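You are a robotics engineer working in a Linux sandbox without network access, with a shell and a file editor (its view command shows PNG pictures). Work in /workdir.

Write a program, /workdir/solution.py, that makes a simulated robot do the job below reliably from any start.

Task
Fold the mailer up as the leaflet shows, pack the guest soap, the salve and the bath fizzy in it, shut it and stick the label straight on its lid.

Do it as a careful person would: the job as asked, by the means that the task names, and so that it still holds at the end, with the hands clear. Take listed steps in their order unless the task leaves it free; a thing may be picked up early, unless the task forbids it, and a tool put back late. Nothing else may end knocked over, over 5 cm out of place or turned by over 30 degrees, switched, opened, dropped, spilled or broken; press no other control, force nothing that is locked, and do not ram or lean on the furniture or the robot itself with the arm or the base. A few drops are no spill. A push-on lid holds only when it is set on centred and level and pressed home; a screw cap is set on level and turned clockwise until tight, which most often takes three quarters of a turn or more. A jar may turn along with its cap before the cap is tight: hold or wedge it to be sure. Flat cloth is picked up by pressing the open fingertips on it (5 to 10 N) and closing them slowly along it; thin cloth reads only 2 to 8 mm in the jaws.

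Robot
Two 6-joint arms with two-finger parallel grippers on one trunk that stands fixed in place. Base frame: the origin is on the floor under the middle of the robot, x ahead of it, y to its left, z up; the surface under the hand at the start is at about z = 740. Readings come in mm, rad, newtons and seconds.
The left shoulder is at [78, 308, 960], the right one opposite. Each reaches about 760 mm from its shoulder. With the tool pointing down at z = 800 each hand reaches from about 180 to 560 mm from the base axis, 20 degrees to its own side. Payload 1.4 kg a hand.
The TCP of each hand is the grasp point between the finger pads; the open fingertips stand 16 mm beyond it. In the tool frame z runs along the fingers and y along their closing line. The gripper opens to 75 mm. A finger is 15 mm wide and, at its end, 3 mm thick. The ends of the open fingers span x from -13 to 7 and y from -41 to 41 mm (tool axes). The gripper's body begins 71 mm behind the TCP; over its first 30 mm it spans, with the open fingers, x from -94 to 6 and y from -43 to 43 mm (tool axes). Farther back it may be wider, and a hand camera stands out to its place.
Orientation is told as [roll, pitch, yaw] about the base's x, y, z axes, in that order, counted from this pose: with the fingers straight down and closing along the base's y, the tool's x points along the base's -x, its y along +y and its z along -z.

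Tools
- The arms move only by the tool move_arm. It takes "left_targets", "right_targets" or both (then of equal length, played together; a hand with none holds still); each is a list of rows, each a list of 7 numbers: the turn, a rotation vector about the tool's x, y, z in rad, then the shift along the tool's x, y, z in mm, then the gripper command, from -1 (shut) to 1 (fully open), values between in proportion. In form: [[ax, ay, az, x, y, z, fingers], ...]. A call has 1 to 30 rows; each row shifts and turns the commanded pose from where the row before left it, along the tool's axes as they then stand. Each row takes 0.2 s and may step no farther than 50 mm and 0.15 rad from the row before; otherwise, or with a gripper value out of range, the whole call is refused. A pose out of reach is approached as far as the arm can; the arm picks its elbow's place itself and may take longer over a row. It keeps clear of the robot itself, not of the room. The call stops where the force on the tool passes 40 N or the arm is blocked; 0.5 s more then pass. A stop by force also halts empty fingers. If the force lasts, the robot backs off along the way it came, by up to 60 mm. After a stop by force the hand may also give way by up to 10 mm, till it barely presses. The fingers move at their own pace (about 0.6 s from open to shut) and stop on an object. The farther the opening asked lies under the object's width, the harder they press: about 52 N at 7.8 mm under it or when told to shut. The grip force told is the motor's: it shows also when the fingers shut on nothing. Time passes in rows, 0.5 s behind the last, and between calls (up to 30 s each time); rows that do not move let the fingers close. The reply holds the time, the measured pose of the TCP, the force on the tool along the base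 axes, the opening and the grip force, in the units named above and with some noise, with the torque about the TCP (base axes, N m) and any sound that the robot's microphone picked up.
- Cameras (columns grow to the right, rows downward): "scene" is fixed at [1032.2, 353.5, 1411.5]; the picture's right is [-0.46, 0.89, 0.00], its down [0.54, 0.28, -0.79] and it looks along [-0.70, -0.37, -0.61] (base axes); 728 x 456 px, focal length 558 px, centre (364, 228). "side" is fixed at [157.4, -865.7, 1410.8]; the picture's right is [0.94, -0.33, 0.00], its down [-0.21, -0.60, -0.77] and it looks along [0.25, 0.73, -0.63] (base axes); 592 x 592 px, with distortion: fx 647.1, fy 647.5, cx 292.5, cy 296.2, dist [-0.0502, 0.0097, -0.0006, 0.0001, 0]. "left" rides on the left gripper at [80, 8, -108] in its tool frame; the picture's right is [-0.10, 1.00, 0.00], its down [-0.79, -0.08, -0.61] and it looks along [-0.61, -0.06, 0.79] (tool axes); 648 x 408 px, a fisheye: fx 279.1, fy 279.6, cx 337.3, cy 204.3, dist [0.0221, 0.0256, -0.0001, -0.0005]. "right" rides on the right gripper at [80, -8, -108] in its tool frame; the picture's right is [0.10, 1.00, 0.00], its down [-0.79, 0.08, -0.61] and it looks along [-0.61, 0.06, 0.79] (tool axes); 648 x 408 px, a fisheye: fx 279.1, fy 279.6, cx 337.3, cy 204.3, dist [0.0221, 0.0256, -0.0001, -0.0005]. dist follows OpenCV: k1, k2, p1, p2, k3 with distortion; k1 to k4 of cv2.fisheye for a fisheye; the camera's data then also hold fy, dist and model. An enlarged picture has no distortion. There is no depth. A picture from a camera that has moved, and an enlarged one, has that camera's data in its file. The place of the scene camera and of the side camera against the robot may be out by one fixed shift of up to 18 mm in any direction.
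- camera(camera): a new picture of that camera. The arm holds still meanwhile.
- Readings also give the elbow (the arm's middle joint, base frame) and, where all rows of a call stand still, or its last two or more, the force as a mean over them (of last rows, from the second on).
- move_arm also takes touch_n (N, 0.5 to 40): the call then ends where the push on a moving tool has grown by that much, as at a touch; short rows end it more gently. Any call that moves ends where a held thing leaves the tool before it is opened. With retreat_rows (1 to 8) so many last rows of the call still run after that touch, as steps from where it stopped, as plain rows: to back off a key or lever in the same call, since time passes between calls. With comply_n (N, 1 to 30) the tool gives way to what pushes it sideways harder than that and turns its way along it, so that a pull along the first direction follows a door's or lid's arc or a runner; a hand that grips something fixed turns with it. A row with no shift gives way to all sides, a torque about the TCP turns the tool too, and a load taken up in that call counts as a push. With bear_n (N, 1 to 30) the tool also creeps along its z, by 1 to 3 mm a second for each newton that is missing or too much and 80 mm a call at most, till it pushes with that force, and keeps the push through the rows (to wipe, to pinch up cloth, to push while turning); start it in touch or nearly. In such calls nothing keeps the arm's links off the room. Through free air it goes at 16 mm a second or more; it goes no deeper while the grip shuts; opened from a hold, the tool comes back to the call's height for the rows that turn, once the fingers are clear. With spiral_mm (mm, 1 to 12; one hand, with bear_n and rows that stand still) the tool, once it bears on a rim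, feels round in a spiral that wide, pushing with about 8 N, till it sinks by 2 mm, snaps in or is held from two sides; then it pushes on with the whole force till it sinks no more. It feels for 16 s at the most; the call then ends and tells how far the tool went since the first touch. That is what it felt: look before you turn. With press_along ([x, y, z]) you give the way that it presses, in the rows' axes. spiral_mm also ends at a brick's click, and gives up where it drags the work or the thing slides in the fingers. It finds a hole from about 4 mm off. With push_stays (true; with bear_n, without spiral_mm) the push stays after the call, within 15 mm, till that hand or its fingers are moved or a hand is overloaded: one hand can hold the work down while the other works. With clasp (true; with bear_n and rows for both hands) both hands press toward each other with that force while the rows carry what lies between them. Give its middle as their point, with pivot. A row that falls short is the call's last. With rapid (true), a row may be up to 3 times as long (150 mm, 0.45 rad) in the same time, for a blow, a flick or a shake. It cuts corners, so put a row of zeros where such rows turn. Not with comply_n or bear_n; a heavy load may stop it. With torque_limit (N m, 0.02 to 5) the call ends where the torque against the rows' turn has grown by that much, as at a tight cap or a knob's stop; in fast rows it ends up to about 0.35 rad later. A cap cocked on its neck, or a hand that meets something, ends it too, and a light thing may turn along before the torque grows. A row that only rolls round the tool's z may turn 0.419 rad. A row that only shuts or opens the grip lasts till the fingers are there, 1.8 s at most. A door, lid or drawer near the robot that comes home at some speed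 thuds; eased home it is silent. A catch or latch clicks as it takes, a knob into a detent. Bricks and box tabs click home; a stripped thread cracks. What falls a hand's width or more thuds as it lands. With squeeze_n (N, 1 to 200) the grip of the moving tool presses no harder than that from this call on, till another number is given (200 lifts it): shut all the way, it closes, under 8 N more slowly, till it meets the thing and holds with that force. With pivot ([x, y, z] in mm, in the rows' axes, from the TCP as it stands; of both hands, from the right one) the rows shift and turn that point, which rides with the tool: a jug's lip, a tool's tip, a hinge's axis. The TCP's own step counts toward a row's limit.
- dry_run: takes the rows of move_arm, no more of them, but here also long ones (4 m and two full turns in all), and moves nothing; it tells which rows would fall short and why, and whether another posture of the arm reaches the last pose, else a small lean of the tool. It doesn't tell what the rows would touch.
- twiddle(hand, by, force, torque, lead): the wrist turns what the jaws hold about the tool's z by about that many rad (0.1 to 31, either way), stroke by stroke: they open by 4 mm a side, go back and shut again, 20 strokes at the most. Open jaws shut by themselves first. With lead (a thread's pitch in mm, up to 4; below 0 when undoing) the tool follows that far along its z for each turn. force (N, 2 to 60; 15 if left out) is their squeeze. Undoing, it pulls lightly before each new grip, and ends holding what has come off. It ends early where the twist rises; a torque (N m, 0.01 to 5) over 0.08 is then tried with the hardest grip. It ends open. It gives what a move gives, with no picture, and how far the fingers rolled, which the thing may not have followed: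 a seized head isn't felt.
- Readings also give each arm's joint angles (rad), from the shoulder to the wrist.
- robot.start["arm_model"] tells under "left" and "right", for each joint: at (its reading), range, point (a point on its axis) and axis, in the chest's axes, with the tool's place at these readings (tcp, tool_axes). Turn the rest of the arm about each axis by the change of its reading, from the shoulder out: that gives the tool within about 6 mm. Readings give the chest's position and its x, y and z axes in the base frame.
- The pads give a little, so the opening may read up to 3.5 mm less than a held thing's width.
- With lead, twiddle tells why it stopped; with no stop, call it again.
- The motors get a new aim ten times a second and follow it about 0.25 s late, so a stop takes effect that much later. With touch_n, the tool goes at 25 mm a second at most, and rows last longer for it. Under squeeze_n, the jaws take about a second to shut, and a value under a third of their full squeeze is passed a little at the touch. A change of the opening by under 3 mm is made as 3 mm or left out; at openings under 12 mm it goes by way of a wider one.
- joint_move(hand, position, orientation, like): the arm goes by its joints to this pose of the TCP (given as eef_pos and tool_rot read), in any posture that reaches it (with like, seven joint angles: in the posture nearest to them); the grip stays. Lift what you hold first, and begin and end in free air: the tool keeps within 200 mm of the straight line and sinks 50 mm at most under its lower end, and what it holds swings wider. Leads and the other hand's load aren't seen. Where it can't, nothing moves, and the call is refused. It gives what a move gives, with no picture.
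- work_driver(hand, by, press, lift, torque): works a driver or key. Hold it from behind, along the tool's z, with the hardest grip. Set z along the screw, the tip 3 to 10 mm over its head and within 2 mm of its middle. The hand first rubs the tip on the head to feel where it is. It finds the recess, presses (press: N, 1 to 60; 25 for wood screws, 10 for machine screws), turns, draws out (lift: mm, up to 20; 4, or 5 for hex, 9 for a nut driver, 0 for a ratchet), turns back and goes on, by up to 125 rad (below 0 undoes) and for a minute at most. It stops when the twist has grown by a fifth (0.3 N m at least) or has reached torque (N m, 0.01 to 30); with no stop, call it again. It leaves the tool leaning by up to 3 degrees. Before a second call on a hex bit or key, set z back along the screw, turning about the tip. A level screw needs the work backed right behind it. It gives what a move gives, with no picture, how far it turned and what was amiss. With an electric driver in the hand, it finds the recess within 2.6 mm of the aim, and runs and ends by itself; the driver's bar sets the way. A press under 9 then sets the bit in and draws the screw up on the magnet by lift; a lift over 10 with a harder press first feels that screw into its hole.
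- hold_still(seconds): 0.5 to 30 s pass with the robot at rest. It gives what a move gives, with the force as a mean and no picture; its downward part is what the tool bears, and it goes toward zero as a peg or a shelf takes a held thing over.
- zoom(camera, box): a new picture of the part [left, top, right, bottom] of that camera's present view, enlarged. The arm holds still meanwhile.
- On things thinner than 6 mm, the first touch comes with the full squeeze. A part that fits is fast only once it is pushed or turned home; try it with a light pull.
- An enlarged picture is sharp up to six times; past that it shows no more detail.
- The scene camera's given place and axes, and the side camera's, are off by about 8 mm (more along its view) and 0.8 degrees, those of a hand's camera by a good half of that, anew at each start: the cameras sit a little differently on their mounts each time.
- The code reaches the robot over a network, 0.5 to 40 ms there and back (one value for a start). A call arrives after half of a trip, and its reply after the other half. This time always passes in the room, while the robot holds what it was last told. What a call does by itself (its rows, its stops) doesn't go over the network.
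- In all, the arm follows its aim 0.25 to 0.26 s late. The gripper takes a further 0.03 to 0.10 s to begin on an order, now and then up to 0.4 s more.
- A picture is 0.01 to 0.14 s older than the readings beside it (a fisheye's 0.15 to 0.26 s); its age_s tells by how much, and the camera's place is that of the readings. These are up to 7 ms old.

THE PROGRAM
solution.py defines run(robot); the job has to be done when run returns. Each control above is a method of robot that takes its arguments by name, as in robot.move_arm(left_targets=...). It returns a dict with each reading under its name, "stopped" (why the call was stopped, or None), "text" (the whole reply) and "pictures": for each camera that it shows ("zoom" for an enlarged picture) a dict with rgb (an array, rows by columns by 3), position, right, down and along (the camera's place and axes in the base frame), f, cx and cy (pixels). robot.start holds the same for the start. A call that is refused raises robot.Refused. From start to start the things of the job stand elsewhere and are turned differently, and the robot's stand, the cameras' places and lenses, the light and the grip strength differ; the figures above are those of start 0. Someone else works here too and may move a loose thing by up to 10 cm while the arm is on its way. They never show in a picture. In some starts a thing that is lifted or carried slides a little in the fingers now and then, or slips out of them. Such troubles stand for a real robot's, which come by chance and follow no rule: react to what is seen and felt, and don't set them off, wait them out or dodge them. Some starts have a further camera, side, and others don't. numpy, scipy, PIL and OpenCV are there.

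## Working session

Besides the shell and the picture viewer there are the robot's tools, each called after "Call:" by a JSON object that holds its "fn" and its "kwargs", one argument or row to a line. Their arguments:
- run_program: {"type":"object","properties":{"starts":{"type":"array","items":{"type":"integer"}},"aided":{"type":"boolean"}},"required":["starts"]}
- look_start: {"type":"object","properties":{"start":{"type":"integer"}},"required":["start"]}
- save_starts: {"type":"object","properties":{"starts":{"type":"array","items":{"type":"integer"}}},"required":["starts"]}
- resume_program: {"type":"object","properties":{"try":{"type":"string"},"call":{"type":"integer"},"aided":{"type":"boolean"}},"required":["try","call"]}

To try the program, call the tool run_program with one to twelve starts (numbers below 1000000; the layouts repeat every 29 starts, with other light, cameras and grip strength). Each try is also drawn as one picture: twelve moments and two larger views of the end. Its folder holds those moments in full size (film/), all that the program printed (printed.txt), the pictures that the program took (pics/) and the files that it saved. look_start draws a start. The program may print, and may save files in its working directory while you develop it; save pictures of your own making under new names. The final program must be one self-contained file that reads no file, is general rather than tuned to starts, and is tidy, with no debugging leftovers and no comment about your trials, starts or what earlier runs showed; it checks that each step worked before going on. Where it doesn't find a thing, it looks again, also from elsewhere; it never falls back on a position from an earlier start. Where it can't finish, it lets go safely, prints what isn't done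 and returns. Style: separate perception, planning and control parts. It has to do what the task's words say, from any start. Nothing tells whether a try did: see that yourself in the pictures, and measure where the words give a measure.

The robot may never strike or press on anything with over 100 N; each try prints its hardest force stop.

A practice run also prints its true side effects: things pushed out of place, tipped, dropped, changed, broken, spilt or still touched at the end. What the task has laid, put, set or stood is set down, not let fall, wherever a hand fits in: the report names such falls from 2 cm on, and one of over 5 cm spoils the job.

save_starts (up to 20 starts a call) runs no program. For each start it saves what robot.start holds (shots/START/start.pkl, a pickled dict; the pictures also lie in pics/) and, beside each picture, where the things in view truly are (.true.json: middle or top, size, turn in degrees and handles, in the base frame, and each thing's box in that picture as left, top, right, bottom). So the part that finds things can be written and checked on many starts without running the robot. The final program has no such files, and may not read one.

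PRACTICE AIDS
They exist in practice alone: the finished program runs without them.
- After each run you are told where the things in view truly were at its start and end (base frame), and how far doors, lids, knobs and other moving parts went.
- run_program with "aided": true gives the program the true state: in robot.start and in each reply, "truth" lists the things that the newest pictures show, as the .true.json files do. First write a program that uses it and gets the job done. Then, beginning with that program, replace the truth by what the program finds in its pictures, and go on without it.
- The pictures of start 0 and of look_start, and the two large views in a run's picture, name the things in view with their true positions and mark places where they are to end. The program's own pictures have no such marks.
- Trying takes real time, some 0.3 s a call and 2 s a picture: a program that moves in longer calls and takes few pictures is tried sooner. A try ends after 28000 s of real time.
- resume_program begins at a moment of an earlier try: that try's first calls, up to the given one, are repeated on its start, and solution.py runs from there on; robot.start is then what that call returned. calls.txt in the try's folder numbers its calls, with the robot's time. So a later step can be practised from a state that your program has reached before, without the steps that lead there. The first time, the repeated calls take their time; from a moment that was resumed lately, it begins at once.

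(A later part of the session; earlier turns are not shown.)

```bash
cd /workdir && cat > lg.sh <<'E'
#!/bin/bash
# lg.sh run start from [to]
sed -n "/= $3/,/= ${4:-zzz}/p" /workdir/runs/$1_start$2/log.txt | grep -av 'pinned\|moved -\?[01],-\?[01],-\?0   ' | sed 's/-0\b/0/g; s/| off -\?[01],-\?[01],0 z[01] tilt0//; s/ z[01] tilt0//; s/ 0\.[0-9]s$//; s/|  |/|/; s/ t[0-9]\+ / /; s/the commanded pose is now.*//; s/|\s*$//' | cut -c1-150
E
chmod +x lg.sh; ./lg.sh 079 7 fold_right_ears
```

```text
===== fold_right_ears call 188
#195 take_front_wall L(-58,-71,37) F(-3,-4,5) g2.5 | front=66 back=56 | off 3,5,1
#197 take_front_wall L(-59,-46,44) F(-1,-6,1) g2.5 | front=96 | off 3,5,1 z3 tilt2
    plan_place ears 381,-46,-100 (14) -> 374,-44,-91 (30) 2.5s
#198 carry L(-59,-46,44) F(0,-4,2) g2.5 | off 3,5,1 z3 tilt2
#199 carry L(-58,-45,43) F(2,5,-1) g2.5 | off 3,6,0 z2 tilt1
#200 take_front_wall L(-59,-53,41) F(1,3,7) g2.5 | front=89 | off 2,5,1
#206   observe fold_ears right 381,-46,-90 moved 2,6,1 front=89 
#207 fold_ears R(68,-31,30) F(2,-2,1) g0.0 | rfe=153 | off -2,3,1
#208 held L(-63,-57,40) F(-2,-1,4) g2.5 R(68,-31,30) F(3,-2,1) g0.0 | off -2,3,1
#209 fold_ears R(162,-29,133) F(0,1,-3) g0.0 | rfe=89 | off -2,3,1
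#215   observe fold_ears right 383,-44,-89 moved -2,3,1 back=56 
#216 fold_ears R(68,54,45) F(2,-5,3) g0.0 | rbe=136 back=50 | off 1,-1,-1
#217 held L(-62,-59,40) F(-2,-1,4) g2.5 R(67,54,45) F(2,-4,3) g0.0 | off 1,-1,-1
#218 fold_ears R(167,35,141) F(-1,-3,-1) g0.0 | rbe=79 | off 1,-1,-1
#223   observe fold_right_ears right 382,-45,-90 moved 1,-1,-1 back=50 rfe=83 rbe=79 
#225 fold_right_ears R(68,36,78) F(1,0,2) g24.4 
#226 fold_right_ears R(72,-2,47) F(2,2,10) g24.1 | back=85 
#227 leave_front_wall L(-86,-66,71) F(3,1,-2) g44.2 
===== fold_left_ears call 228
#234   observe fold_ears left 381,-45,-90 moved 0,-1,0 front=89 
#235 fold_ears L(-85,-22,31) F(-5,-5,3) g0.0 | lfe=128 | off 0,3,-1
#236 held L(-85,-22,31) F(-4,-3,1) g0.0 R(72,-1,47) F(1,1,10) g23.8 | off 0,3,-1
#237 fold_ears L(-172,-38,131) F(0,-2,-3) g0.0 | off 0,3,-1
#243   observe fold_ears left 384,-45,-91 moved 0,3,-1 back=85 
#244 fold_ears L(-83,24,38) F(-3,-1,1) g0.0 | lbe=113 lfe=74 
#245 held L(-83,24,38) F(-2,-1,1) g0.0 R(72,-3,47) F(1,2,11) g24.1 
#246 fold_ears L(-176,27,130) F(1,5,-2) g0.0 
#253 fold_left_ears L(-98,3,7) F(0,-1,0) g2.2 | lfe=86 lbe=86 
#255 fold_left_ears R(100,-1,104) F(0,0,-4) g24.4 | rbe=77 
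===== fold_right_side call 256
#262   observe raise_side right 384,-44,-91 moved 0,1,0 front=89 back=85 
#263 raise_side L(-98,3,8) F(4,2,1) g2.2 | lfe=88 lo=9 lbe=88 | off -1,0,0 z15 tilt9
#264 raise_side R(188,1,23) F(1,-1,3) g40.3 | ro=-5 | off -1,0,0 z15 tilt9
#265 raise_side R(180,0,50) F(2,5,0) g2.2 L(-95,3,8) F(-3,-3,2) g2.2 | ri=21 lo=1 rt=17 ro=14 | off 1,2,0 z3 tilt1
#267 raise_side R(88,-4,104) F(6,-1,-1) g2.2 | ri=4 lfe=92 lbe=91 rt=4 ro=90 rbe=90 | off 0,3,-2 z6 tilt3
#268 held L(-95,8,11) F(-3,-3,5) g2.2 R(88,-4,104) F(6,0,-2) g2.2 | off 0,3,-2 z6 tilt4
#269 raise_side R(152,-8,121) F(-1,-1,-3) g20.2 | lfe=90 ri=7 | off 0,4,2 z4 tilt1
#275   observe roll_side right 388,-44,-89 moved 0,4,2  
#276 roll_side R(77,-18,38) F(0,0,5) g33.0 | rt=95 ri=37 | off -5,0,-1
#277 roll_side R(82,-17,26) F(2,-2,5) g29.1 | ri=58 | off -4,0,-1
#278 roll_side R(87,-17,26) F(-4,3,1) g23.0 | ri=72 ro=89 rt=89 | off -3,-1,-1
   !![279] stopped in row 1 (right hand): the held thing left the tool; 
#279 roll_side R(89,-17,27) F(-1,0,0) g14.0 | ri=97 rt=74 | off -4,-1,-1
#280 roll_side R(90,-18,26) F(-2,4,3) g11.2 | ri=105 rt=70 | off -4,0,-1
#282 fold_right_side R(92,-18,26) F(-2,1,1) g9.2 | ri=109 | off -3,0,-1
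#283 let_go L(-98,-40,89) F(0,2,-3) g44.5 | ri=106 rt=74 lfe=74 lbe=65 lo=-2 | off -2,-1,0 z4 tilt2
===== fold_left_side call 284
#290   observe raise_side left 387,-42,-89 moved -2,-1,0 front=87 back=85 
#291 raise_side R(100,-17,26) F(-2,2,3) g8.4 | front=87 | off 2,-1,0 z18 tilt10
#292 raise_side L(-192,0,22) F(-2,-2,3) g39.5 | li=-2 lt=-3 lo=-9 | off 3,-2,1 z18 tilt10
#293 raise_side L(-184,0,49) F(-1,2,-1) g2.2 R(94,-18,26) F(1,-4,3) g8.4 | li=25 lt=18 lo=7 | off -2,-2,0 z5 tilt3
#295 raise_side L(-126,-5,105) F(-5,11,-5) g2.2 | li=12 ri=102 ro=90 rt=79 lt=62 lo=27 lbe=69 | off -2,-2,3 z17 tilt9
#296 held L(-98,0,104) F(-2,1,-1) g2.0 R(96,-16,27) F(0,-4,8) g8.7 | li=4 ri=109 rt=71 lt=20 lo=78 lfe=87 | off 0,1,1 z5 tilt3
#297 raise_side L(-153,-8,123) F(1,1,-1) g20.2 | li=8 lt=23 front=83 | off 2,-1,0 z4 tilt2
#303   observe roll_side left 386,-44,-89 moved 2,-1,0  
#304 roll_side L(-80,-18,35) F(-4,-3,5) g31.6 | lfe=89 lt=83 li=56 lo=88 lbe=89 | off 5,1,-1
#305 roll_side L(-83,-18,25) F(-3,-3,3) g28.8 | li=73 | off 5,1,-1
#306 roll_side L(-87,-18,25) F(4,2,-1) g22.4 | li=85 lt=79 | off 5,1,0
   !![307] stopped in row 1 (left hand): the held thing left the tool; 
#307 roll_side L(-89,-18,26) F(1,0,0) g14.0 | li=98 lt=74 | off 4,1,0
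   !![308] stopped in row 2 (left hand): the held thing left the tool; 
#308 roll_side L(-91,-21,25) F(0,-1,1) g10.9 | li=107 lo=90 lt=70 | off 3,-1,0
#310 seat_side L(-92,-21,24) F(-2,-2,3) g9.0 | li=110 | off 3,-1,0
#311 seat_side L(-92,-22,22) F(2,2,13) g9.0 | off 4,-1,0
#312 seat_side L(-93,-23,20) F(-2,-2,15) g9.2 | off 4,-1,0
#313 seat_side L(-93,-24,15) F(0,-1,16) g9.2 | li=108 lt=72 | off 4,-1,0
#314 let_go L(-103,-66,95) F(-1,1,-2) g45.1 | off 3,-1,0
#320   observe latch_side left 386,-47,-89 moved 3,-1,0  
#321 latch_side L(-96,-9,67) F(-1,1,2) g0.0 
#322 latch_side L(-97,-13,56) F(1,0,23) g0.0 | lt=76 li=103 
   !![323] heard: click, click
#324 latch_side L(-96,-10,98) F(0,0,-4) g0.0 | lt=80 li=99 
#326 seat_side R(95,-16,26) F(0,-1,3) g9.0 | front=86 
#327 seat_side R(95,-17,24) F(-2,2,11) g9.0 
#328 seat_side R(96,-17,23) F(1,-2,15) g9.0 | ri=103 rt=78 
   !![329] heard: click, click
#329 seat_side R(96,-18,19) F(-1,1,15) g9.5 | ri=100 rt=81 front=89 back=89 
#330 let_go R(101,-67,99) F(0,2,-2) g45.4 | off 2,-4,-1
#336   observe latch_side right 382,-49,-90 moved 2,-4,-1  
#337 latch_side R(98,-7,69) F(0,-2,2) g0.0 
#338 latch_side R(98,-13,57) F(-1,1,20) g0.0 | rt=85 ri=95 
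#340 latch_side R(98,-9,101) F(1,2,-2) g0.0 
===== pack call 342
#357 set_down L(-1,6,13) F(-1,-1,4) g47.9 
#359 set_down L(-1,5,93) F(-3,-1,-3) g57.7 
#374 set_down L(-56,6,16) F(-1,-1,2) g47.0 
#376 set_down L(-55,7,97) F(-1,0,-3) g58.0 
#392 set_down L(51,6,15) F(-2,-2,5) g47.0 
#394 set_down L(54,5,97) F(4,4,-3) g58.0 
===== fold_flaps call 396
    plan_place lid 382,-49,-90 (10) -> 373,21,-91 (22) 1.2s
#403 move_box R(98,-18,23) F(-3,2,-1) g8.7 | off 2,0,1
#405 carry R(97,-19,26) F(0,1,-6) g8.7 | off 3,-1,1 z2 tilt1
#406 carry R(99,-18,22) F(5,-6,5) g8.7 | off 5,1,1
#407 let_go R(96,-53,107) F(1,1,-4) g29.7 | rt=83 | off 5,1,1
#413   observe move_box None 374,16,-91 moved 5,1,1  
#420 fold_flap L(-33,58,157) F(3,6,10) g2.2 | off 1,-1,1
#427   observe fold_flap right 373,15,-90 moved 1,-1,1  
#428 fold_flap R(58,48,126) F(3,-9,2) g0.0 | rf=168 
#429 held L(-33,61,156) F(-4,-5,6) g2.2 R(58,48,126) F(2,-6,2) g0.0 
#430 fold_flap R(149,9,220) F(-2,2,-2) g0.0 | rf=98 
#435   observe fold_flap right 374,14,-90 moved 1,1,0 rf=98 
#436 fold_flaps L(-61,61,223) F(-2,-2,-3) g40.3 
#444 fold_flap R(33,60,157) F(5,-7,2) g2.2 
#452 fold_flap L(-58,47,124) F(-2,-5,-1) g0.0 | lf=160 | off 0,3,-1
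#453 held L(-58,46,124) F(-3,-4,1) g0.0 R(33,61,157) F(-1,5,8) g2.2 | off 0,3,-1
#454 fold_flap L(-150,8,219) F(1,0,-4) g0.0 | lf=94 | off 0,3,-1
#459   observe fold_flap left 378,14,-91 moved 0,3,-1 lf=94 
===== fold_tuck call 460
#467 fold_tuck L(-88,28,99) F(-1,-2,2) g2.2 | lf=91 
#469 fold_tuck R(33,60,179) F(-2,6,1) g2.2 | off 0,1,1
#470 fold_tuck R(33,50,169) F(1,2,5) g2.2 | tuck=79 | off 3,1,1
#471 held L(-86,28,98) F(1,-1,3) g2.0 R(33,50,169) F(-1,3,3) g2.0 | off 3,1,1
#472 fold_tuck R(62,22,212) F(-5,4,0) g36.1 | tuck=44 | off 0,2,1
#474 fold_tuck R(38,51,150) F(3,-7,26) g36.7 | lf=89 tuck=117 | off 1,5,3
#475 fold_tuck L(-85,-21,120) F(3,3,-2) g19.9 | lid=32 | off 1,13,3 z16 tilt16
===== shut_lid call 477
#478 shut_lid R(34,-36,58) F(0,-1,22) g48.2 | tuck=42 front=91 lid=87 back=91 | off 1,21,0
#479 held L(-296,-91,220) F(1,-3,-2) g0.0 R(34,-36,58) F(1,0,22) g48.2 | tuck=37 | off 1,21,0
#480 shut_lid R(33,-44,148) F(0,0,-3) g48.2 | tuck=55 lid=52 | off 2,21,0
#486   observe shut_lid None 399,12,-91 moved 2,21,0 lid=90 
===== stick_label call 487
    plan_label ((18.73621651898699), (24, -30, 0), (30, -30, 0))
    plan_label ((-1.24511041732113), (24, -10, 0), (24, -10, 0))
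    plan_label ((20.85071858366279), (24, 0, 180), (24, 0, 180))
    find_label {'label': '584,-473,-64'}
    find_label {'label': '588,-476,-65'}
#499 stick_label R(495,160,169) F(1,4,-4) g0.0 
#501 stick_label R(13,-8,118) F(1,-2,3) g0.0 | lid=64 | off 0,7,-3
#502 stick_label R(14,-28,74) F(4,-2,3) g0.0 | tuck=60 lid=84 | off 0,7,-3
#504 stick_label L(15,25,60) F(-2,-3,11) g0.0 | tuck=57 | off 0,7,-3
#505 stick_label R(14,-68,71) F(4,0,0) g12.0 | lid=86 tuck=54 | off 0,7,-3
#506 stick_label R(14,-72,110) F(-2,0,-2) g12.0 | off 0,7,-3
#510 stick_label L(21,-27,69) F(-1,1,-1) g0.0 | lid=80 | off 3,-30,-9
#511 stick_label L(20,-32,107) F(0,0,-3) g0.0 | lid=53 | off 3,-31,-10
===== end call 513
FINISHED
```

```bash
cd /workdir && for r in 068 070 072; do echo == $r; cut -c1-210 runs/${r}_start3/log.txt | sed 's/L\[[^R]*R\[/R[/; s/r[tio]=[0-9]* //g; s/r[fb]e=[0-9]* //g; s/l[tio]=[0-9]* //g;s/l[fb]e=[0-9]* //g'; done; ./lg.sh 079 0 fold_right_ears; head -12 runs/079_start7/log.txt; diff <(sed -n '/^def holding_tuck/,/^def pressing_lid/p' runs/070_start3/solution.py) <(sed -n '/^def holding_tuck/,/^def pressing_lid/p' src/45_folds.py)
```

```text
== 068
route short left 2
hold t508 #292 R[ 25.7  58.8 157. ] F[ 1. -0.  7.] g2.2 | lf=93 lid=2 rf=92 back=90 front=89 | box [384. -23. 743. -89.   2.]
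lean t516 #295 R[ 35.9  49.3 170.1] F[-1.  2.  3.] g2.0 | lf=92 tuck=79 rf=92 back=90 front=89 | box [385. -28. 742. -90.   0.]
free t519 #297 R[ 63.   20.8 210.7] F[-4.  5.  0.] g36.1 | lf=91 tuck=44 rf=92 back=90 front=89 | box [386. -27. 742. -89.   0.]
r0 t524 #300 R[ 37.1  54.  214.3] F[1. 0. 3.] g49.8 | lf=92 tuck=45 rf=92 back=90 front=89 | box [386. -27. 741. -89.   0.]
r1 t525 #301 R[ 36.7  48.7 200.3] F[-2.  3.  4.] g60.2 | lf=92 tuck=69 rf=92 back=90 front=89 | box [385. -26. 741. -90.   0.]
r2 t526 #302 R[ 36.7  47.2 176. ] F[ 3. -4.  3.] g60.2 | lf=92 tuck=99 rf=92 back=90 front=89 | box [385. -26. 742. -90.   0.]
r3 t528 #303 R[ 36.1  48.9 153. ] F[ 3. -4.  3.] g54.3 | lf=92 tuck=124 rf=92 back=90 front=89 | box [385. -26. 742. -90.   0.]
r4 t529 #304 R[ 36.5  50.  137.6] F[ 2. -5.  3.] g34.2 | lf=91 tuck=142 rf=92 back=90 front=89 | box [388. -27. 742. -88.   0.]
r5 t530 #305 R[ 32.8  54.4 132.3] F[ 5. -6.  1.] g14.3 | lf=92 tuck=166 rf=92 back=90 front=90 | box [387. -25. 741. -89.   0.]
r6 t531 #306 R[ 32.9  53.  131.9] F[2. 0. 7.] g7.6 | lf=92 tuck=172 lid=2 rf=92 back=90 front=90 | box [388. -24. 742. -90.   0.]
flat t537 #308 R[ 32.8  52.7 132. ] F[2. 1. 7.] g7.6 | lf=92 tuck=172 lid=3 rf=92 back=90 front=90 | box [388. -24. 742. -90.   0.]
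CHECKPOINT flat call 310
observe [390. -24. 741. -89.   0.] {}
fwd t550 #315 R[ 31.3   8.1 108. ] F[-1.  1.  4.] g7.0 | tuck=172 lid=45 rf=92 front=90 back=91 lf=92 | box [398. -23. 741. -88.   0.]
c0 t552 #316 R[ 29.8 -26.3 107.1] F[ 5. -6.  0.] g70.6 | tuck=104 lid=26 rf=92 front=90 back=91 lf=92 | box [370. -23. 741. -92.   0.]
c1 t553 #317 R[ 29.9 -31.   95.5] F[-2.  8.  2.] g69.2 | rf=92 lid=25 tuck=108 back=91 front=90 lf=92 | box [360. -23. 742. -93.   0.]
c2 t554 #319 R[ 28.3 -35.9  84.2] F[-0.  1.  5.] g70.0 | rf=92 lid=24 tuck=112 back=91 front=90 lf=92 | box [349. -21. 741. -93.   0.]
c3 t554 #320 R[ 30.5 -25.5  73.5] F[ 3. -0. 18.] g70.3 | rf=92 lid=43 tuck=113 back=91 front=90 lf=92 | box [349. -21. 756. -93.  15.]
c4 t555 #322 R[ 32.3 -17.3  66.3] F[ 2.  2. 19.] g70.3 | rf=92 lid=57 tuck=113 front=90 back=90 lf=92 | box [352. -21. 765. -93.  25.]
   [323] stopped in row 4 (right hand): the held thing left the tool; the commanded pose is now the measured one
observe [ 295. -243.  856. -180.   22.] {}
end t561 #325 R[  5.3  65.3 219.2] F[ 3.  0. -2.] g9.0 | tuck=172 lid=17 rf=92 back=90 lf=92 front=90 | box [ 295. -243.  856. -180.   22.]
CHECKPOINT end call 327
== 070
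route short left 2
roof t525 #298 R[ 35.9  51.3 137.8] F[ 3. -6.  3.] g34.4 | lf=90 tuck=142 rf=92 back=90 front=89 | box [389. -27. 742. -88.   0.]
CHECKPOINT roof call 299
alone t528 #300 R[ 35.8  49.8 136.9] F[ 2. -4.  2.] g34.4 | tuck=141 lid=1 rf=92 lf=90 front=89 back=90 | box [389. -27. 742. -88.   0.]
c0 t541 #303 R[ 36.7  31.2 128.2] F[-4.  5.  1.] g33.9 | tuck=144 rf=92 lid=12 back=91 lf=90 front=90 | box [389. -27. 741. -88.   0.]
c1 t542 #304 R[ 36.5  12.7 119.2] F[-4.  5.  1.] g33.9 | tuck=145 rf=92 lid=27 back=91 front=90 lf=90 | box [389. -27. 742. -88.   1.]
c2 t544 #305 R[ 36.7  -4.1 104. ] F[2. 1. 5.] g33.9 | tuck=144 rf=92 lid=43 front=90 back=91 lf=90 | box [389. -27. 743. -88.   2.]
c3 t545 #306 R[ 29.4 -17.8  90.9] F[ 5. -1.  4.] g33.9 | tuck=137 lid=53 rf=92 front=90 back=91 lf=90 | box [382. -21. 741. -89.   0.]
c4 t546 #308 R[ 29.8 -25.5  83.1] F[ 3. -1.  1.] g35.0 | tuck=128 lid=62 rf=92 front=90 back=91 | box [382. -21. 741. -89.   0.]
c5 t548 #309 R[ 28.7 -34.   86.5] F[ 5. -3.  3.] g46.8 | tuck=104 lid=62 rf=92 front=90 back=91 | box [380. -21. 741. -89.   0.]
c6 t549 #310 R[ 29.4 -40.   88.2] F[ 3. -4.  2.] g56.3 | tuck=86 lid=64 rf=92 front=90 back=91 | box [379. -20. 742. -89.   0.]
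c7 t550 #311 R[ 29.4 -44.6  74.7] F[-0.  0.  5.] g56.3 | tuck=83 lid=76 rf=92 front=90 back=91 | box [379. -20. 741. -89.   0.]
c8 t551 #312 R[ 29.5 -46.1  63.4] F[-0.  0. 14.] g56.0 | lid=85 tuck=61 front=91 rf=92 back=91 | box [379. -20. 741. -89.   0.]
c9 t552 #313 R[ 32.1 -46.6  60.6] F[-1. -2. 24.] g56.0 | lid=86 tuck=51 front=91 rf=92 back=91 | box [379. -20. 741. -89.   0.]
observe [373. -22. 741. -91.   0.] {}
up t557 #316 R[ 33.6 -38.2 149.8] F[ 0.  0. -3.] g56.0 | tuck=69 lid=52 rf=92 front=91 lf=90 | box [373. -22. 741. -91.   0.]
observe [373. -22. 741. -91.   0.] {}
end t560 #318 R[286.8 -78.  221.3] F[-1.  4.  1.] g0.0 | rf=92 lf=90 tuck=69 | box [373. -22. 741. -91.   0.]
CHECKPOINT end call 320
== 072
c0 t543 #305 R[ 31.7 -13.8  86.9] F[ 5. -1.  4.] g30.5 | tuck=140 lid=57 rf=92 front=90 back=91 lf=90 | box [387. -23. 741. -88.   0.]
c1 t544 #306 R[ 30.4 -23.2  67.3] F[ 3. -1.  6.] g30.5 | tuck=134 lid=74 rf=92 front=90 back=91 lf=90 | box [388. -22. 741. -89.   0.]
c2 t546 #307 R[ 30.4 -27.   68.8] F[-1.  1. -0.] g31.9 | tuck=127 lid=76 rf=92 front=90 back=91 lf=90 | box [387. -22. 741. -89.   0.]
c3 t547 #308 R[ 30.2 -33.   73.8] F[ 2. -2.  2.] g38.6 | tuck=103 lid=75 rf=92 front=90 back=91 lf=90 | box [386. -22. 741. -89.   0.]
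c4 t548 #309 R[ 30.1 -38.8  76.2] F[ 3. -4.  1.] g48.2 | tuck=100 lid=76 rf=92 front=89 back=91 lf=90 | box [385. -22. 741. -90.   0.]
c5 t549 #311 R[ 30.  -41.8  60.8] F[-0.  1.  5.] g48.4 | tuck=91 lid=89 front=89 rf=92 back=91 lf=90 | box [385. -22. 741. -90.   0.]
c6 t550 #312 R[ 32.4 -43.1  56.5] F[ 1. -2. 14.] g48.2 | lid=91 front=89 tuck=88 rf=92 back=91 lf=90 | box [384. -23. 741. -90.   0.]
observe [383. -23. 741. -90.   0.] {}
up t555 #315 R[ 32.2 -45.  149.2] F[ 1.  0. -4.] g48.2 | lid=91 front=89 tuck=88 rf=92 back=91 | box [383. -23. 741. -90.   0.]
observe [383. -23. 741. -90.   0.] {}
end t558 #317 R[285.5 -92.8 220.6] F[0. 4. 2.] g0.0 | rf=92 lf=90 | box [383. -23. 741. -90.   0.]
CHECKPOINT end call 319
===== fold_right_ears call 172
#179 take_front_wall L(-57,-72,35) F(-3,-4,3) g2.5 | front=67 | off 5,-1,0
#181 take_front_wall L(-56,-48,45) F(-4,-7,2) g2.5 | front=96 | off 7,1,0 z4 tilt3
#182 take_front_wall L(-57,-55,39) F(4,5,4) g2.5 | front=89 | off 6,1,0
#188   observe fold_ears right 356,-145,-101 moved 6,1,0 front=89 
   !![189] right hand out of reach, approached as far as the arm can: row 6 (row 6: the arm would meet the robot's body; short by 4.0 mm and 0.0 rad)
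#189 fold_ears R(137,-85,49) F(0,2,9) g0.0 
#190 held L(-63,-56,39) F(2,3,3) g2.5 R(137,-84,48) F(0,2,5) g0.0 
   !![191] stopped in row 9 (right hand): the force on the tool passed its limit at 48 N (the readings are from after the stop); 
#191 HIT L(-63,-55,40) F(0,1,0) g2.5 R(113,-69,38) F(3,-3,1) g0.0 | off -2,2,0
FAILED fold_right_ears force stop
#191 at L(-63,-55,40) F(0,1,0) g2.5 R(113,-69,38) F(3,-3,1) g0.0 | off -2,2,0
    calibrate (18, '404,-45,-95', 0.78) 1.9s
    find_leaflet 750,-165,-96 0.6s
===== explore call 70
    find_goods {'guest soap': '206,286,128', 'salve': '569,327,0'} 0.5s
    find_goods {'bath fizzy': '643,192,0', 'salve': '746,28,0'} 0.1s
    find_goods {'bath fizzy': '641,192,0', 'salve': '744,30,0'} 0.1s
    find_goods {'bath fizzy': '644,192,0', 'guest soap': '680,310,-29', 'salve': '609,269,0'} 0.2s
    find_label {'label': '584,-473,-64'} 0.2s
    find_label {'label': '588,-478,-64'} 0.1s
===== place_blank call 95
    plan_place flat 404,-45,-95 (-47) -> 372,-53,-96 (26) 1.1s
#100   observe place_blank None 404,-45,-95 moved 0,0,0   0.1s
8a9,13
> def clamp_tuck():
>     around = holding_tuck(0, 0, 22, -12, 40)
>     return [around.but(back=75), around, around.but(opening=0.0), around.but(opening=0.0, force=5 * DOWN)]
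> 
> 
21c26
<     """The front finger pushes the half-bent tuck round, till both fingers squeeze it flat on the lid."""
---
>     """The front finger pushes the half-bent tuck round, till tuck and lid stand between the fingers like a roof."""
23,24c28,29
<                                                  (3, 125, 55, -10), (3, 150, 34, -7))]
<     return [steps[0].but((0, 8, 12), back=15), *steps, holding_tuck(5, 0, 15, -39, 14), holding_tuck(5, 0, 15, -39)]
---
>                                                  (3, 125, 55, -10), (3, 150, 35, -7))]
>     return [steps[0].but((0, 8, 12), back=15), *steps]
```

```bash
cd /workdir
cat > tmp/ed.py <<'E'
from rep import *
cut('src/45_folds.py','def brace_flap(','def scoop_flap(','''def brace_flap():
    """The fingertip, firmly on the table, slides up to the flat flap."""
    beside = bracing_flap(0, 0).but((4, 0, 0))
    return [beside.but((0, 0, 60)), beside.but((0, 0, 5)), *3 * [beside.but(force=13 * DOWN)],
            *(bracing_flap(0, thrust, 13) for thrust in (3, 6, 9, THRUST))]


def lift_flap():
    """The strokes that bend the braced flap up, and that let it back."""
    return ([bracing_flap(0, THRUST, press) for press in range(12, 0, -1)] + [*map(bracing_flap, range(0, 46, 9))],
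            [bracing_flap(34), bracing_flap(22), bracing_flap(18, 4), bracing_flap(18, -2)])


''')
rep('src/45_folds.py','fork(112, 11, 40), fork(103, 16, 40)]','fork(112, 11, 40), fork(103, 16, 40)]')
cut('src/48_places.py','    def ends(','    walls = ','''    def ends(*strokes):
        return [step for stroke in strokes for step in stroke[:2] + stroke[:1:-2]]

''')
cut('src/60_job.py','    def bend_flap_up(','            self.rig.wait(SETTING_TIME)','''    def take_flap(self, hold):
        """The flat flap is bent up by friction, till a finger fits under it."""
        lift, lower = lift_flap()
        scoop = scoop_flap() + [holding_flap(*hold, 14), holding_flap(*hold)]
        for _ in attempts("the lid's flap doesn't come up", 5):
            with self.pinned("left", [(x, 172) for x in (30, 50, 70)], lift + scoop, against=(-1, 0)):
                self.do("right", brace_flap())
                self.go("right", lift, 30)
                self.rig.wait(3)
                self.go("right", lower + scoop)
            if self.holds("right", 4, 3):
                break
            self.let_go("right", FORK, 50)

    def raise_walls(self):
        """The back wall is bent up by the lid's flap; leant back, it lifts the front wall into the other hand."""
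        goal = self.better_place("walls", "ears")
        flat, bent, slack, leant = plan_heave(self.room, "right", self.box, self.box if goal is None else goal)
        heave = swing_lid(flat, bent)
        self.take_flap(flat)
        with self.pinned("left", [(10, -20)], heave, {"back": bent[0]}):
            self.go("right", heave)
''')
rep('src/60_job.py',' Job.bend_flap_up,','','self.fold_ears("left", 115)','self.fold_ears("left", 132)')
cut('src/50_control.py','    def move(','def subdivide(','''    def move(self, paths, speed=150.0, **options):
        """Play a list of (true pose, opening) for one hand or both."""
        aims = subdivide({hand: [(self.aim(hand), self.opening[hand])] + path for hand, path in paths.items()},
                         speed * self.ROW_SECONDS, 0.13)
        aims = {hand: [(within_reach(hand, self.models[hand].read_pose(tip)), opening) for tip, opening in rows]
                for hand, rows in aims.items()}
        while any(aims.values()):
            aims = subdivide({hand: [(self.command[hand], self.opening[hand])] + rows for hand, rows in aims.items()},
                             46, 0.145)
            done = self.play({hand: rows[:self.ROWS_PER_CALL] for hand, rows in aims.items()}, **options)
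            aims = {hand: rows[done:] for hand, rows in aims.items()}

    def play(self, aims, **options):
        """One call of move_arm through these (read pose, opening) rows; returns how many it got through."""
        targets = {}
        for hand, rows in aims.items():
            tcps = [tip @ pose(-TIP_FROM_TCP) for tip, _ in [(self.command[hand], None)] + rows]
            steps = [inverse(a) @ b for a, b in zip(tcps, tcps[1:])]
            targets[f"{hand}_targets"] = [
                [*rotation_vector(step[:3, :3]).tolist(), *step[:3, 3].tolist(),
                 float(np.clip(2 * opening / FULL_GAP - 1, -1, 1))]
                for step, (_, opening) in zip(steps, rows)]
        stopped = self.note(self.robot.move_arm(**targets, **options))
        cut_short = [int(row) for row in re.findall(r"\\brow (\\d+)", self.readings["text"])]
        done = max(cut_short, default=len(rows))
        for hand, rows in aims.items():
            aim, self.opening[hand] = rows[done - 1]
            self.command[hand] = self.read(hand) if stopped or f"{hand} hand out of reach" in self.readings["text"] else aim
            if not stopped and separation(aim, self.command[hand])[0] > 20:
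                stopped = "out of reach"
        if stopped and "left the tool" not in stopped:
            raise Failure(f"an arm was held up ({stopped})")
        return done


''')
cut('src/50_control.py','def nearest_on(',None,'')
rep('src/00_head.py','import itertools\n','import itertools\nimport re\n')
cut('exp/dev.py','_play=Rig.play','ABORT=','')
E
python tmp/ed.py; grep -ah 'out of reach\|stopped in' runs/*/log.txt | sed 's/^ *!*\[[0-9]*\] //; s/[0-9.]\+/N/g; s/left\|right/H/' | sort | uniq -c | sort -rn | cut -c1-260 | head -20
cat > exp/f2.py <<'E'
def run(robot):
    job=self=begin(robot); rig=job.rig
    global fold_ear; fe=fold_ear
    fold_ear=lambda n,w,d: fe(n,w,133)
    global require; require=lambda c,t: c or say('REQ',t)
    steps(job,'stick_label')
E
python build.py exp/f2.py runs/079_start7/ck_fold_flaps.pkl
```

```text
     21 stopped in row N (H hand): the held thing left the tool; the commanded pose is now the measured one
     15 stopped in row N (H hand): the force on the tool passed its limit at N N (the readings are from after the stop); the commanded pose is now the measured one
     13 H hand out of reach, approached as far as the arm can: row N (row N: the arm would meet the other arm; short by N mm and N rad)
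      4 H hand out of reach, approached as far as the arm can: row N (row N: the arm would meet the robot's body; short by N mm and N rad)
      3 H hand out of reach, approached as far as the arm can: row N (row N: joint N at its end (N is at the shoulder); short by N mm and N rad)
      1 the H forearm leant on something, up to N N | hardest press of base, trunk or arm so far: N N | stopped in row N (right hand): the arm was blocked (forearm on somet
      1 stops so far: N, the hardest at N N | stopped in row N (H hand): the force on the tool passed its limit at N N (the readings are from after the stop); the commanded
      1 stopped in row N (H hand): the force on the tool passed its limit at N N (the readings are from after the stop) (hand on the other arm); the commanded pose is now the measured one
resume at call 396
```

Call:
{"fn": "resume_program", "kwargs": {
  "try": "079_start7",
  "call": 396,
  "aided": true
}}

```text
start 7: the program ran to its end; ended at 713 s after 91 calls; force stops 0; side effects: wj mailer lid is still touched; wj mailer flap is still touched; picture: runs/080_start7/film.png
truly, at the start (base frame, mm): mailer middle [421.0, -43.0, 741.0], turned -95.0 degrees; guest soap middle [693.0, 312.0, 757.0], turned -30.0 degrees; mailer inside top [425.0, -43.0, 743.0], turned -95.0 degrees; salve middle [627.0, 271.0, 756.0], turned -38.0 degrees; bath fizzy middle [657.0, 195.0, 756.0], turned 147.0 degrees; label middle [602.0, -473.0, 815.0], turned -65.0 degrees; body wash bottle middle [299.0, 617.0, 1155.0], turned 3.0 degrees; mailer right front ear middle [328.0, -155.0, 741.0], turned to -0.0 degrees (shut 90.0, open 0.0); mailer front wall middle [336.0, -36.0, 741.0], turned to 0.0 degrees (shut 90.0, open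 0.0); body wash bottle middle [241.0, 663.0, 1155.0], turned 1.0 degrees; mailer right outer wall middle [411.0, -170.0, 741.0], turned to -0.0 degrees (shut 90.0, open 0.0); mailer right wall top middle [408.0, -202.0, 741.0], turned to 0.0 degrees (shut 90.0, open 0.0); body wash bottle middle [418.0, 618.0, 1155.0], turned -3.0 degrees; body wash bottle middle [359.0, 663.0, 1155.0], turned -1.0 degrees; body lotion bottle middle [299.0, 616.0, 842.0], turned 0.0 degrees; mailer right inner wall middle [406.0, -234.0, 741.0], turned to 0.0 degrees (shut 90.0, open 0.0)
truly, at the end (base frame, mm): mailer middle [321.0, -267.0, 858.0], turned 179.0 degrees; guest soap middle [323.0, -280.0, 870.0], turned -93.0 degrees; mailer inside top [321.0, -271.0, 859.0], turned 179.0 degrees; salve middle [380.0, -285.0, 859.0], turned 172.0 degrees; bath fizzy middle [272.0, -283.0, 878.0], turned -3.0 degrees; label middle [602.0, -473.0, 815.0], turned -65.0 degrees; mailer lid middle [339.0, -330.0, 965.0], turned to 1.5 degrees (shut 90.0, open 0.0); mailer tuck flap middle [348.0, -308.0, 1015.0], turned to 102.7 degrees (shut 90.0, open 0.0); mailer right lid wing middle [250.0, -308.0, 983.0], turned to 77.5 degrees (shut 90.0, open 0.0); mailer right wall top middle [237.0, -269.0, 931.0], turned to 93.5 degrees (shut 90.0, open 0.0); mailer back wall middle [324.0, -326.0, 883.0], turned to 89.5 degrees (shut 90.0, open 0.0); mailer right back ear middle [231.0, -299.0, 900.0], turned to 89.5 degrees (shut 90.0, open 0.0); mailer right inner wall middle [236.0, -268.0, 902.0], turned to 85.8 degrees (shut 90.0, open 0.0); mailer right outer wall middle [229.0, -267.0, 904.0], turned to 89.5 degrees (shut 90.0, open 0.0); mailer left lid wing middle [431.0, -311.0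, 951.0], turned to 75.2 degrees (shut 90.0, open 0.0); mailer right front ear middle [233.0, -236.0, 904.0], turned to 89.5 degrees (shut 90.0, open 0.0)
truly, parts that move: mailer right front ear turns from 90 (shut) to 0 (open) degrees: -0 at the start, -0 to 152.8 on the way, 89.5 at the end; mailer front wall turns from 90 (shut) to 0 (open) degrees: 0 at the start, 0 to 97.2 on the way, 89.5 at the end; mailer right outer wall turns from 90 (shut) to 0 (open) degrees: -0 at the start, -5.3 to 90.5 on the way, 89.5 at the end; mailer right wall top turns from 90 (shut) to 0 (open) degrees: 0 at the start, -1.5 to 94.8 on the way, 93.5 at the end; mailer right inner wall turns from 90 (shut) to 0 (open) degrees: 0 at the start, -0.9 to 110.2 on the way, 85.8 at the end; mailer left inner wall turns from 90 (shut) to 0 (open) degrees: 0 at the start, -2.5 to 110.2 on the way, 98.9 at the end; mailer left front ear turns from 90 (shut) to 0 (open) degrees: -0 at the start, -1.5 to 127.8 on the way, 89.5 at the end; mailer left wall top turns from 90 (shut) to 0 (open) degrees: 0 at the start, -3.1 to 83 on the way, 80.3 at the end
```

```bash
cd /workdir && sed -i 's|^sed -n "/= $3/,|sed -n "${3:+/= $3/}${3:-1}, |; ' lg.sh && cat > lg.sh <<'E'
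#!/bin/bash
# lg.sh run start [from] [to]
A=1; [ -n "$3" ] && A="/= $3/"
sed -n "$A,/= ${4:-zzz}/p" /workdir/runs/$1_start$2/log.txt | grep -av 'pinned\|moved -\?[01],-\?[01],-\?0   ' | sed 's/-0\b\([^.]\)/0\1/g; s/| off -\?[01],-\?[01],0 z[01] tilt0//; s/ z[01] tilt0//; s/ 0\.[0-9]s$//; s/|  |/|/; s/ t[0-9]\+ / /; s/the commanded pose is now.*//; s/|\s*$//' | cut -c1-150
E
./lg.sh 080 7
```

```text
    plan_place lid 382,-49,-90 (10) -> 373,21,-91 (22) 1.8s
#403 move_box R(97,-18,23) F(1,-1,1) g8.7 | off 3,0,1
#405 carry R(97,-19,27) F(1,-2,-2) g8.7 | off 4,-1,1 z2 tilt1
#406 carry R(98,-18,23) F(5,-5,4) g8.7 | off 4,0,1
#407 let_go R(97,-52,107) F(2,-1,-2) g29.7 | rt=83 | off 4,0,1
#413   observe move_box None 373,17,-91 moved 4,0,1  
#420 fold_flap L(-33,58,156) F(2,4,12) g2.2 | off 1,-1,1
#427   observe fold_flap right 372,16,-90 moved 1,-1,1  
#428 fold_flap R(66,34,126) F(2,1,3) g0.0 | rf=134 
#429 held L(-33,60,156) F(0,2,10) g2.2 R(66,34,126) F(3,-3,2) g0.0 
#430 fold_flap R(158,16,219) F(-1,1,-3) g0.0 | rf=78 
#435   observe fold_flap right 372,16,-90 moved 0,0,0 rf=78 
REQ the right flap doesn't stay folded
#436 fold_flaps L(-61,60,222) F(-1,-2,-3) g40.3 
#444 fold_flap R(34,60,157) F(5,-7,4) g2.2 
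#452 fold_flap L(-66,31,125) F(-3,-7,2) g0.0 | lf=130 
#453 held L(-66,31,125) F(-3,-6,1) g0.0 R(34,58,157) F(3,-4,4) g2.2 
#454 fold_flap L(-158,14,217) F(1,-3,-3) g0.0 | lf=76 
#459   observe fold_flap left 373,16,-90 moved 0,0,0 lf=76 
REQ the left flap doesn't stay folded
===== fold_tuck call 460
#467 fold_tuck L(-87,29,98) F(-2,-3,3) g2.2 | lf=92 
#469 fold_tuck R(35,60,178) F(-5,8,0) g2.0 
#470 fold_tuck R(38,51,169) F(-3,4,3) g2.0 | lf=89 tuck=79 | off 9,1,1
#471 held L(-81,28,98) F(2,-4,1) g2.2 R(38,51,169) F(-2,5,3) g2.0 | off 9,1,1
#472 fold_tuck R(63,23,212) F(-1,3,0) g36.1 | tuck=44 | off 5,3,2
#474 fold_tuck R(36,54,139) F(5,-6,2) g34.7 | tuck=141 | off 5,5,3
#475 fold_tuck L(-83,-21,119) F(4,2,-4) g19.9 | lf=76 | off 5,5,3
===== shut_lid call 477
#478 shut_lid R(32,-3,71) F(3,1,33) g49.0 | lid=28 tuck=112 rt=94 ri=86 | off 3,-32,-2 z15 tilt15
#479 held L(-297,-80,220) F(0,-2,-2) g0.0 R(32,-3,71) F(3,0,32) g49.0 | off 3,-32,-2 z14 tilt14
#480 shut_lid R(32,-44,148) F(-3,3,-4) g47.6 | lid=2 tuck=103 | off 7,-86,0 z44 tilt4
#486   observe shut_lid None 306,-270,179 moved 285,-69,-91 lid=2 
REQ the lid doesn't stay shut
===== stick_label call 487
FINISHED
```

```bash
cd /workdir && cat >> exp/dev.py <<'E'
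def close(job,tag,cam,at,rad=15):
    v=_look(job.rig,cam,np.array(at)+rad*np.r_[np.eye(3),-np.eye(3)]); NP[0]+=1; cv2.imwrite(f'p{NP[0]:02d}_{tag}.png',np.clip(v.rgb[:,:,::-1],0,255).astype(np.uint8))
E
cat > exp/f3.py <<'E'
def run(robot):
    job=self=begin(robot); rig=job.rig
    space, take, lay = plan_label(self.room, self.label, self.box)
    self.label = self.search("right", find_label, ["label"])["label"]
    st0=take_label(take); stroke = placed(inverse(self.box) @ self.label, st0)
    self.approach("right", stroke[0])
    for i,w in enumerate(stroke):
        job.go('right',[w]); rig.wait(); say(i,st0[i].pose[:3,3],apply(inverse(self.label),rig.tip('right')[:3,3]),np.degrees(joint_angles('right',rig.read('right'))).round())
        if i in(0,1,2,4): rig.look('right'); close(job,f's{i}','right',apply(self.label,(0,-30,0)),45); close(job,f's{i}','scene',apply(self.label,(0,-30,0)),50)
E
python build.py exp/f3.py runs/079_start7/ck_stick_label.pkl
```

```text
resume at call 487
```

Call:
{"fn": "resume_program", "kwargs": {
  "try": "079_start7",
  "call": 487,
  "aided": true
}}

```text
start 7: the program ran to its end; ended at 742 s after 35 calls; force stops 0; side effects: none; picture: runs/081_start7/film.png
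truly, at the start (base frame, mm): mailer middle [421.0, -43.0, 741.0], turned -95.0 degrees; guest soap middle [693.0, 312.0, 757.0], turned -30.0 degrees; mailer inside top [425.0, -43.0, 743.0], turned -95.0 degrees; salve middle [627.0, 271.0, 756.0], turned -38.0 degrees; bath fizzy middle [657.0, 195.0, 756.0], turned 147.0 degrees; label middle [602.0, -473.0, 815.0], turned -65.0 degrees; body wash bottle middle [299.0, 617.0, 1155.0], turned 3.0 degrees; mailer right front ear middle [328.0, -155.0, 741.0], turned to -0.0 degrees (shut 90.0, open 0.0); mailer front wall middle [336.0, -36.0, 741.0], turned to 0.0 degrees (shut 90.0, open 0.0); body wash bottle middle [241.0, 663.0, 1155.0], turned 1.0 degrees; mailer right outer wall middle [411.0, -170.0, 741.0], turned to -0.0 degrees (shut 90.0, open 0.0); mailer right wall top middle [408.0, -202.0, 741.0], turned to 0.0 degrees (shut 90.0, open 0.0); body wash bottle middle [418.0, 618.0, 1155.0], turned -3.0 degrees; body wash bottle middle [359.0, 663.0, 1155.0], turned -1.0 degrees; body lotion bottle middle [299.0, 616.0, 842.0], turned 0.0 degrees; mailer right inner wall middle [406.0, -234.0, 741.0], turned to 0.0 degrees (shut 90.0, open 0.0)
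truly, at the end (base frame, mm): mailer middle [416.0, 14.0, 741.0], turned -91.0 degrees; guest soap middle [417.0, 18.0, 755.0], turned -1.0 degrees; salve middle [442.0, 76.0, 754.0], turned -98.0 degrees; bath fizzy middle [439.0, -33.0, 754.0], turned 84.0 degrees; label middle [602.0, -473.0, 815.0], turned -65.0 degrees; label feeder middle [636.0, -457.0, 777.0], turned -65.0 degrees; mailer left lid wing middle [415.0, 102.0, 816.0], turned to 88.8 degrees (shut 90.0, open 0.0); mailer left wall top middle [417.0, 110.0, 800.0], turned to 80.3 degrees (shut 90.0, open 0.0); mailer left outer wall middle [417.0, 113.0, 771.0], turned to 89.6 degrees (shut 90.0, open 0.0); mailer tuck flap middle [359.0, 15.0, 858.0], turned to 54.8 degrees (shut 90.0, open 0.0); body lotion bottle middle [299.0, 616.0, 842.0], turned 0.0 degrees; body wash bottle middle [299.0, 617.0, 1155.0], turned 3.0 degrees; mailer lid middle [427.0, 14.0, 833.0], turned to 51.6 degrees (shut 90.0, open 0.0); body lotion bottle middle [417.0, 614.0, 842.0], turned 1.0 degrees; body lotion bottle middle [182.0, 611.0, 842.0], turned 1.0 degrees; body wash bottle middle [418.0, 618.0, 1155.0], turned -3.0 degrees
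truly, parts that move: mailer right front ear turns from 90 (shut) to 0 (open) degrees: -0 at the start, -0 to -0 on the way, -0 at the end; mailer front wall turns from 90 (shut) to 0 (open) degrees: 0 at the start, 0 to 91.3 on the way, 91 at the end; mailer right outer wall turns from 90 (shut) to 0 (open) degrees: -0 at the start, -0 to 90.4 on the way, 89.6 at the end; mailer right wall top turns from 90 (shut) to 0 (open) degrees: 0 at the start, 0 to 84.5 on the way, 83.1 at the end; mailer right inner wall turns from 90 (shut) to 0 (open) degrees: 0 at the start, 0 to 96.2 on the way, 96.2 at the end; mailer right lid wing turns from 90 (shut) to 0 (open) degrees: 7.1 at the start, 7.1 to 167.9 on the way, 98.4 at the end; mailer tuck flap turns from 90 (shut) to 0 (open) degrees: 0 at the start, -0.3 to 116.6 on the way, 54.8 at the end; mailer left lid wing turns from 90 (shut) to 0 (open) degrees: 0.1 at the start, 0.1 to 160.7 on the way, 88.8 at the end
```

```bash
cd /workdir && ./last.sh 4 380
```

```text
runs/081_start7 14:42
    plan_label ((18.73621651898699), (24, -30, 0), (30, -30, 0)) 0.1s
    find_label {'label': '584,-473,-64'} 0.2s
    find_label {'label': '588,-476,-65'} 0.1s
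#499 t730  R(509,136,95) F(0,0,3) g28.0 |  | off 0,0,0 z0 tilt0
0 [ -7.5 -64.    7.5] [ -4.5 -61.3  20.3] [ -23.   40.  139.  -75.   76. -105.]
#504 t732  R(496,163,90) F(-1,-3,3) g28.0 |  | off 0,0,0 z0 tilt0
1 [ -7.5 -34.   -0.5] [ -4.6 -31.5  14.9] [ -20.   43.  134.  -73.   79. -105.]
#509 t734  R(495,165,94) F(1,2,-6) g0.0 |  | off 0,0,0 z0 tilt0
2 [ -7.5 -32.    6.5] [ -4.9 -29.2  18.8] [ -20.   42.  134.  -71.   80. -104.]
#514 t736  R(495,165,94) F(1,1,-4) g0.0 |  | off 0,0,0 z0 tilt0
3 [ -7.5 -32.    6.5] [ -4.9 -29.2  18.8] [ -20.   42.  134.  -71.   80. -104.]
#516 t738  R(494,166,118) F(0,0,-3) g0.0 |  | off 0,0,0 z0 tilt0
4 [ -7.5 -32.   31.5] [ -5.6 -28.   43.9] [ -19.   36.  134.  -66.   80. -104.]
#521 t741  R(496,159,169) F(1,5,-4) g0.0 |  | off 0,0,0 z0 tilt0
5 [ -7.5 -37.   81.5] [ -5.9 -34.7  94.3] [ -20.   25.  135.  -55.   79. -104.]
```

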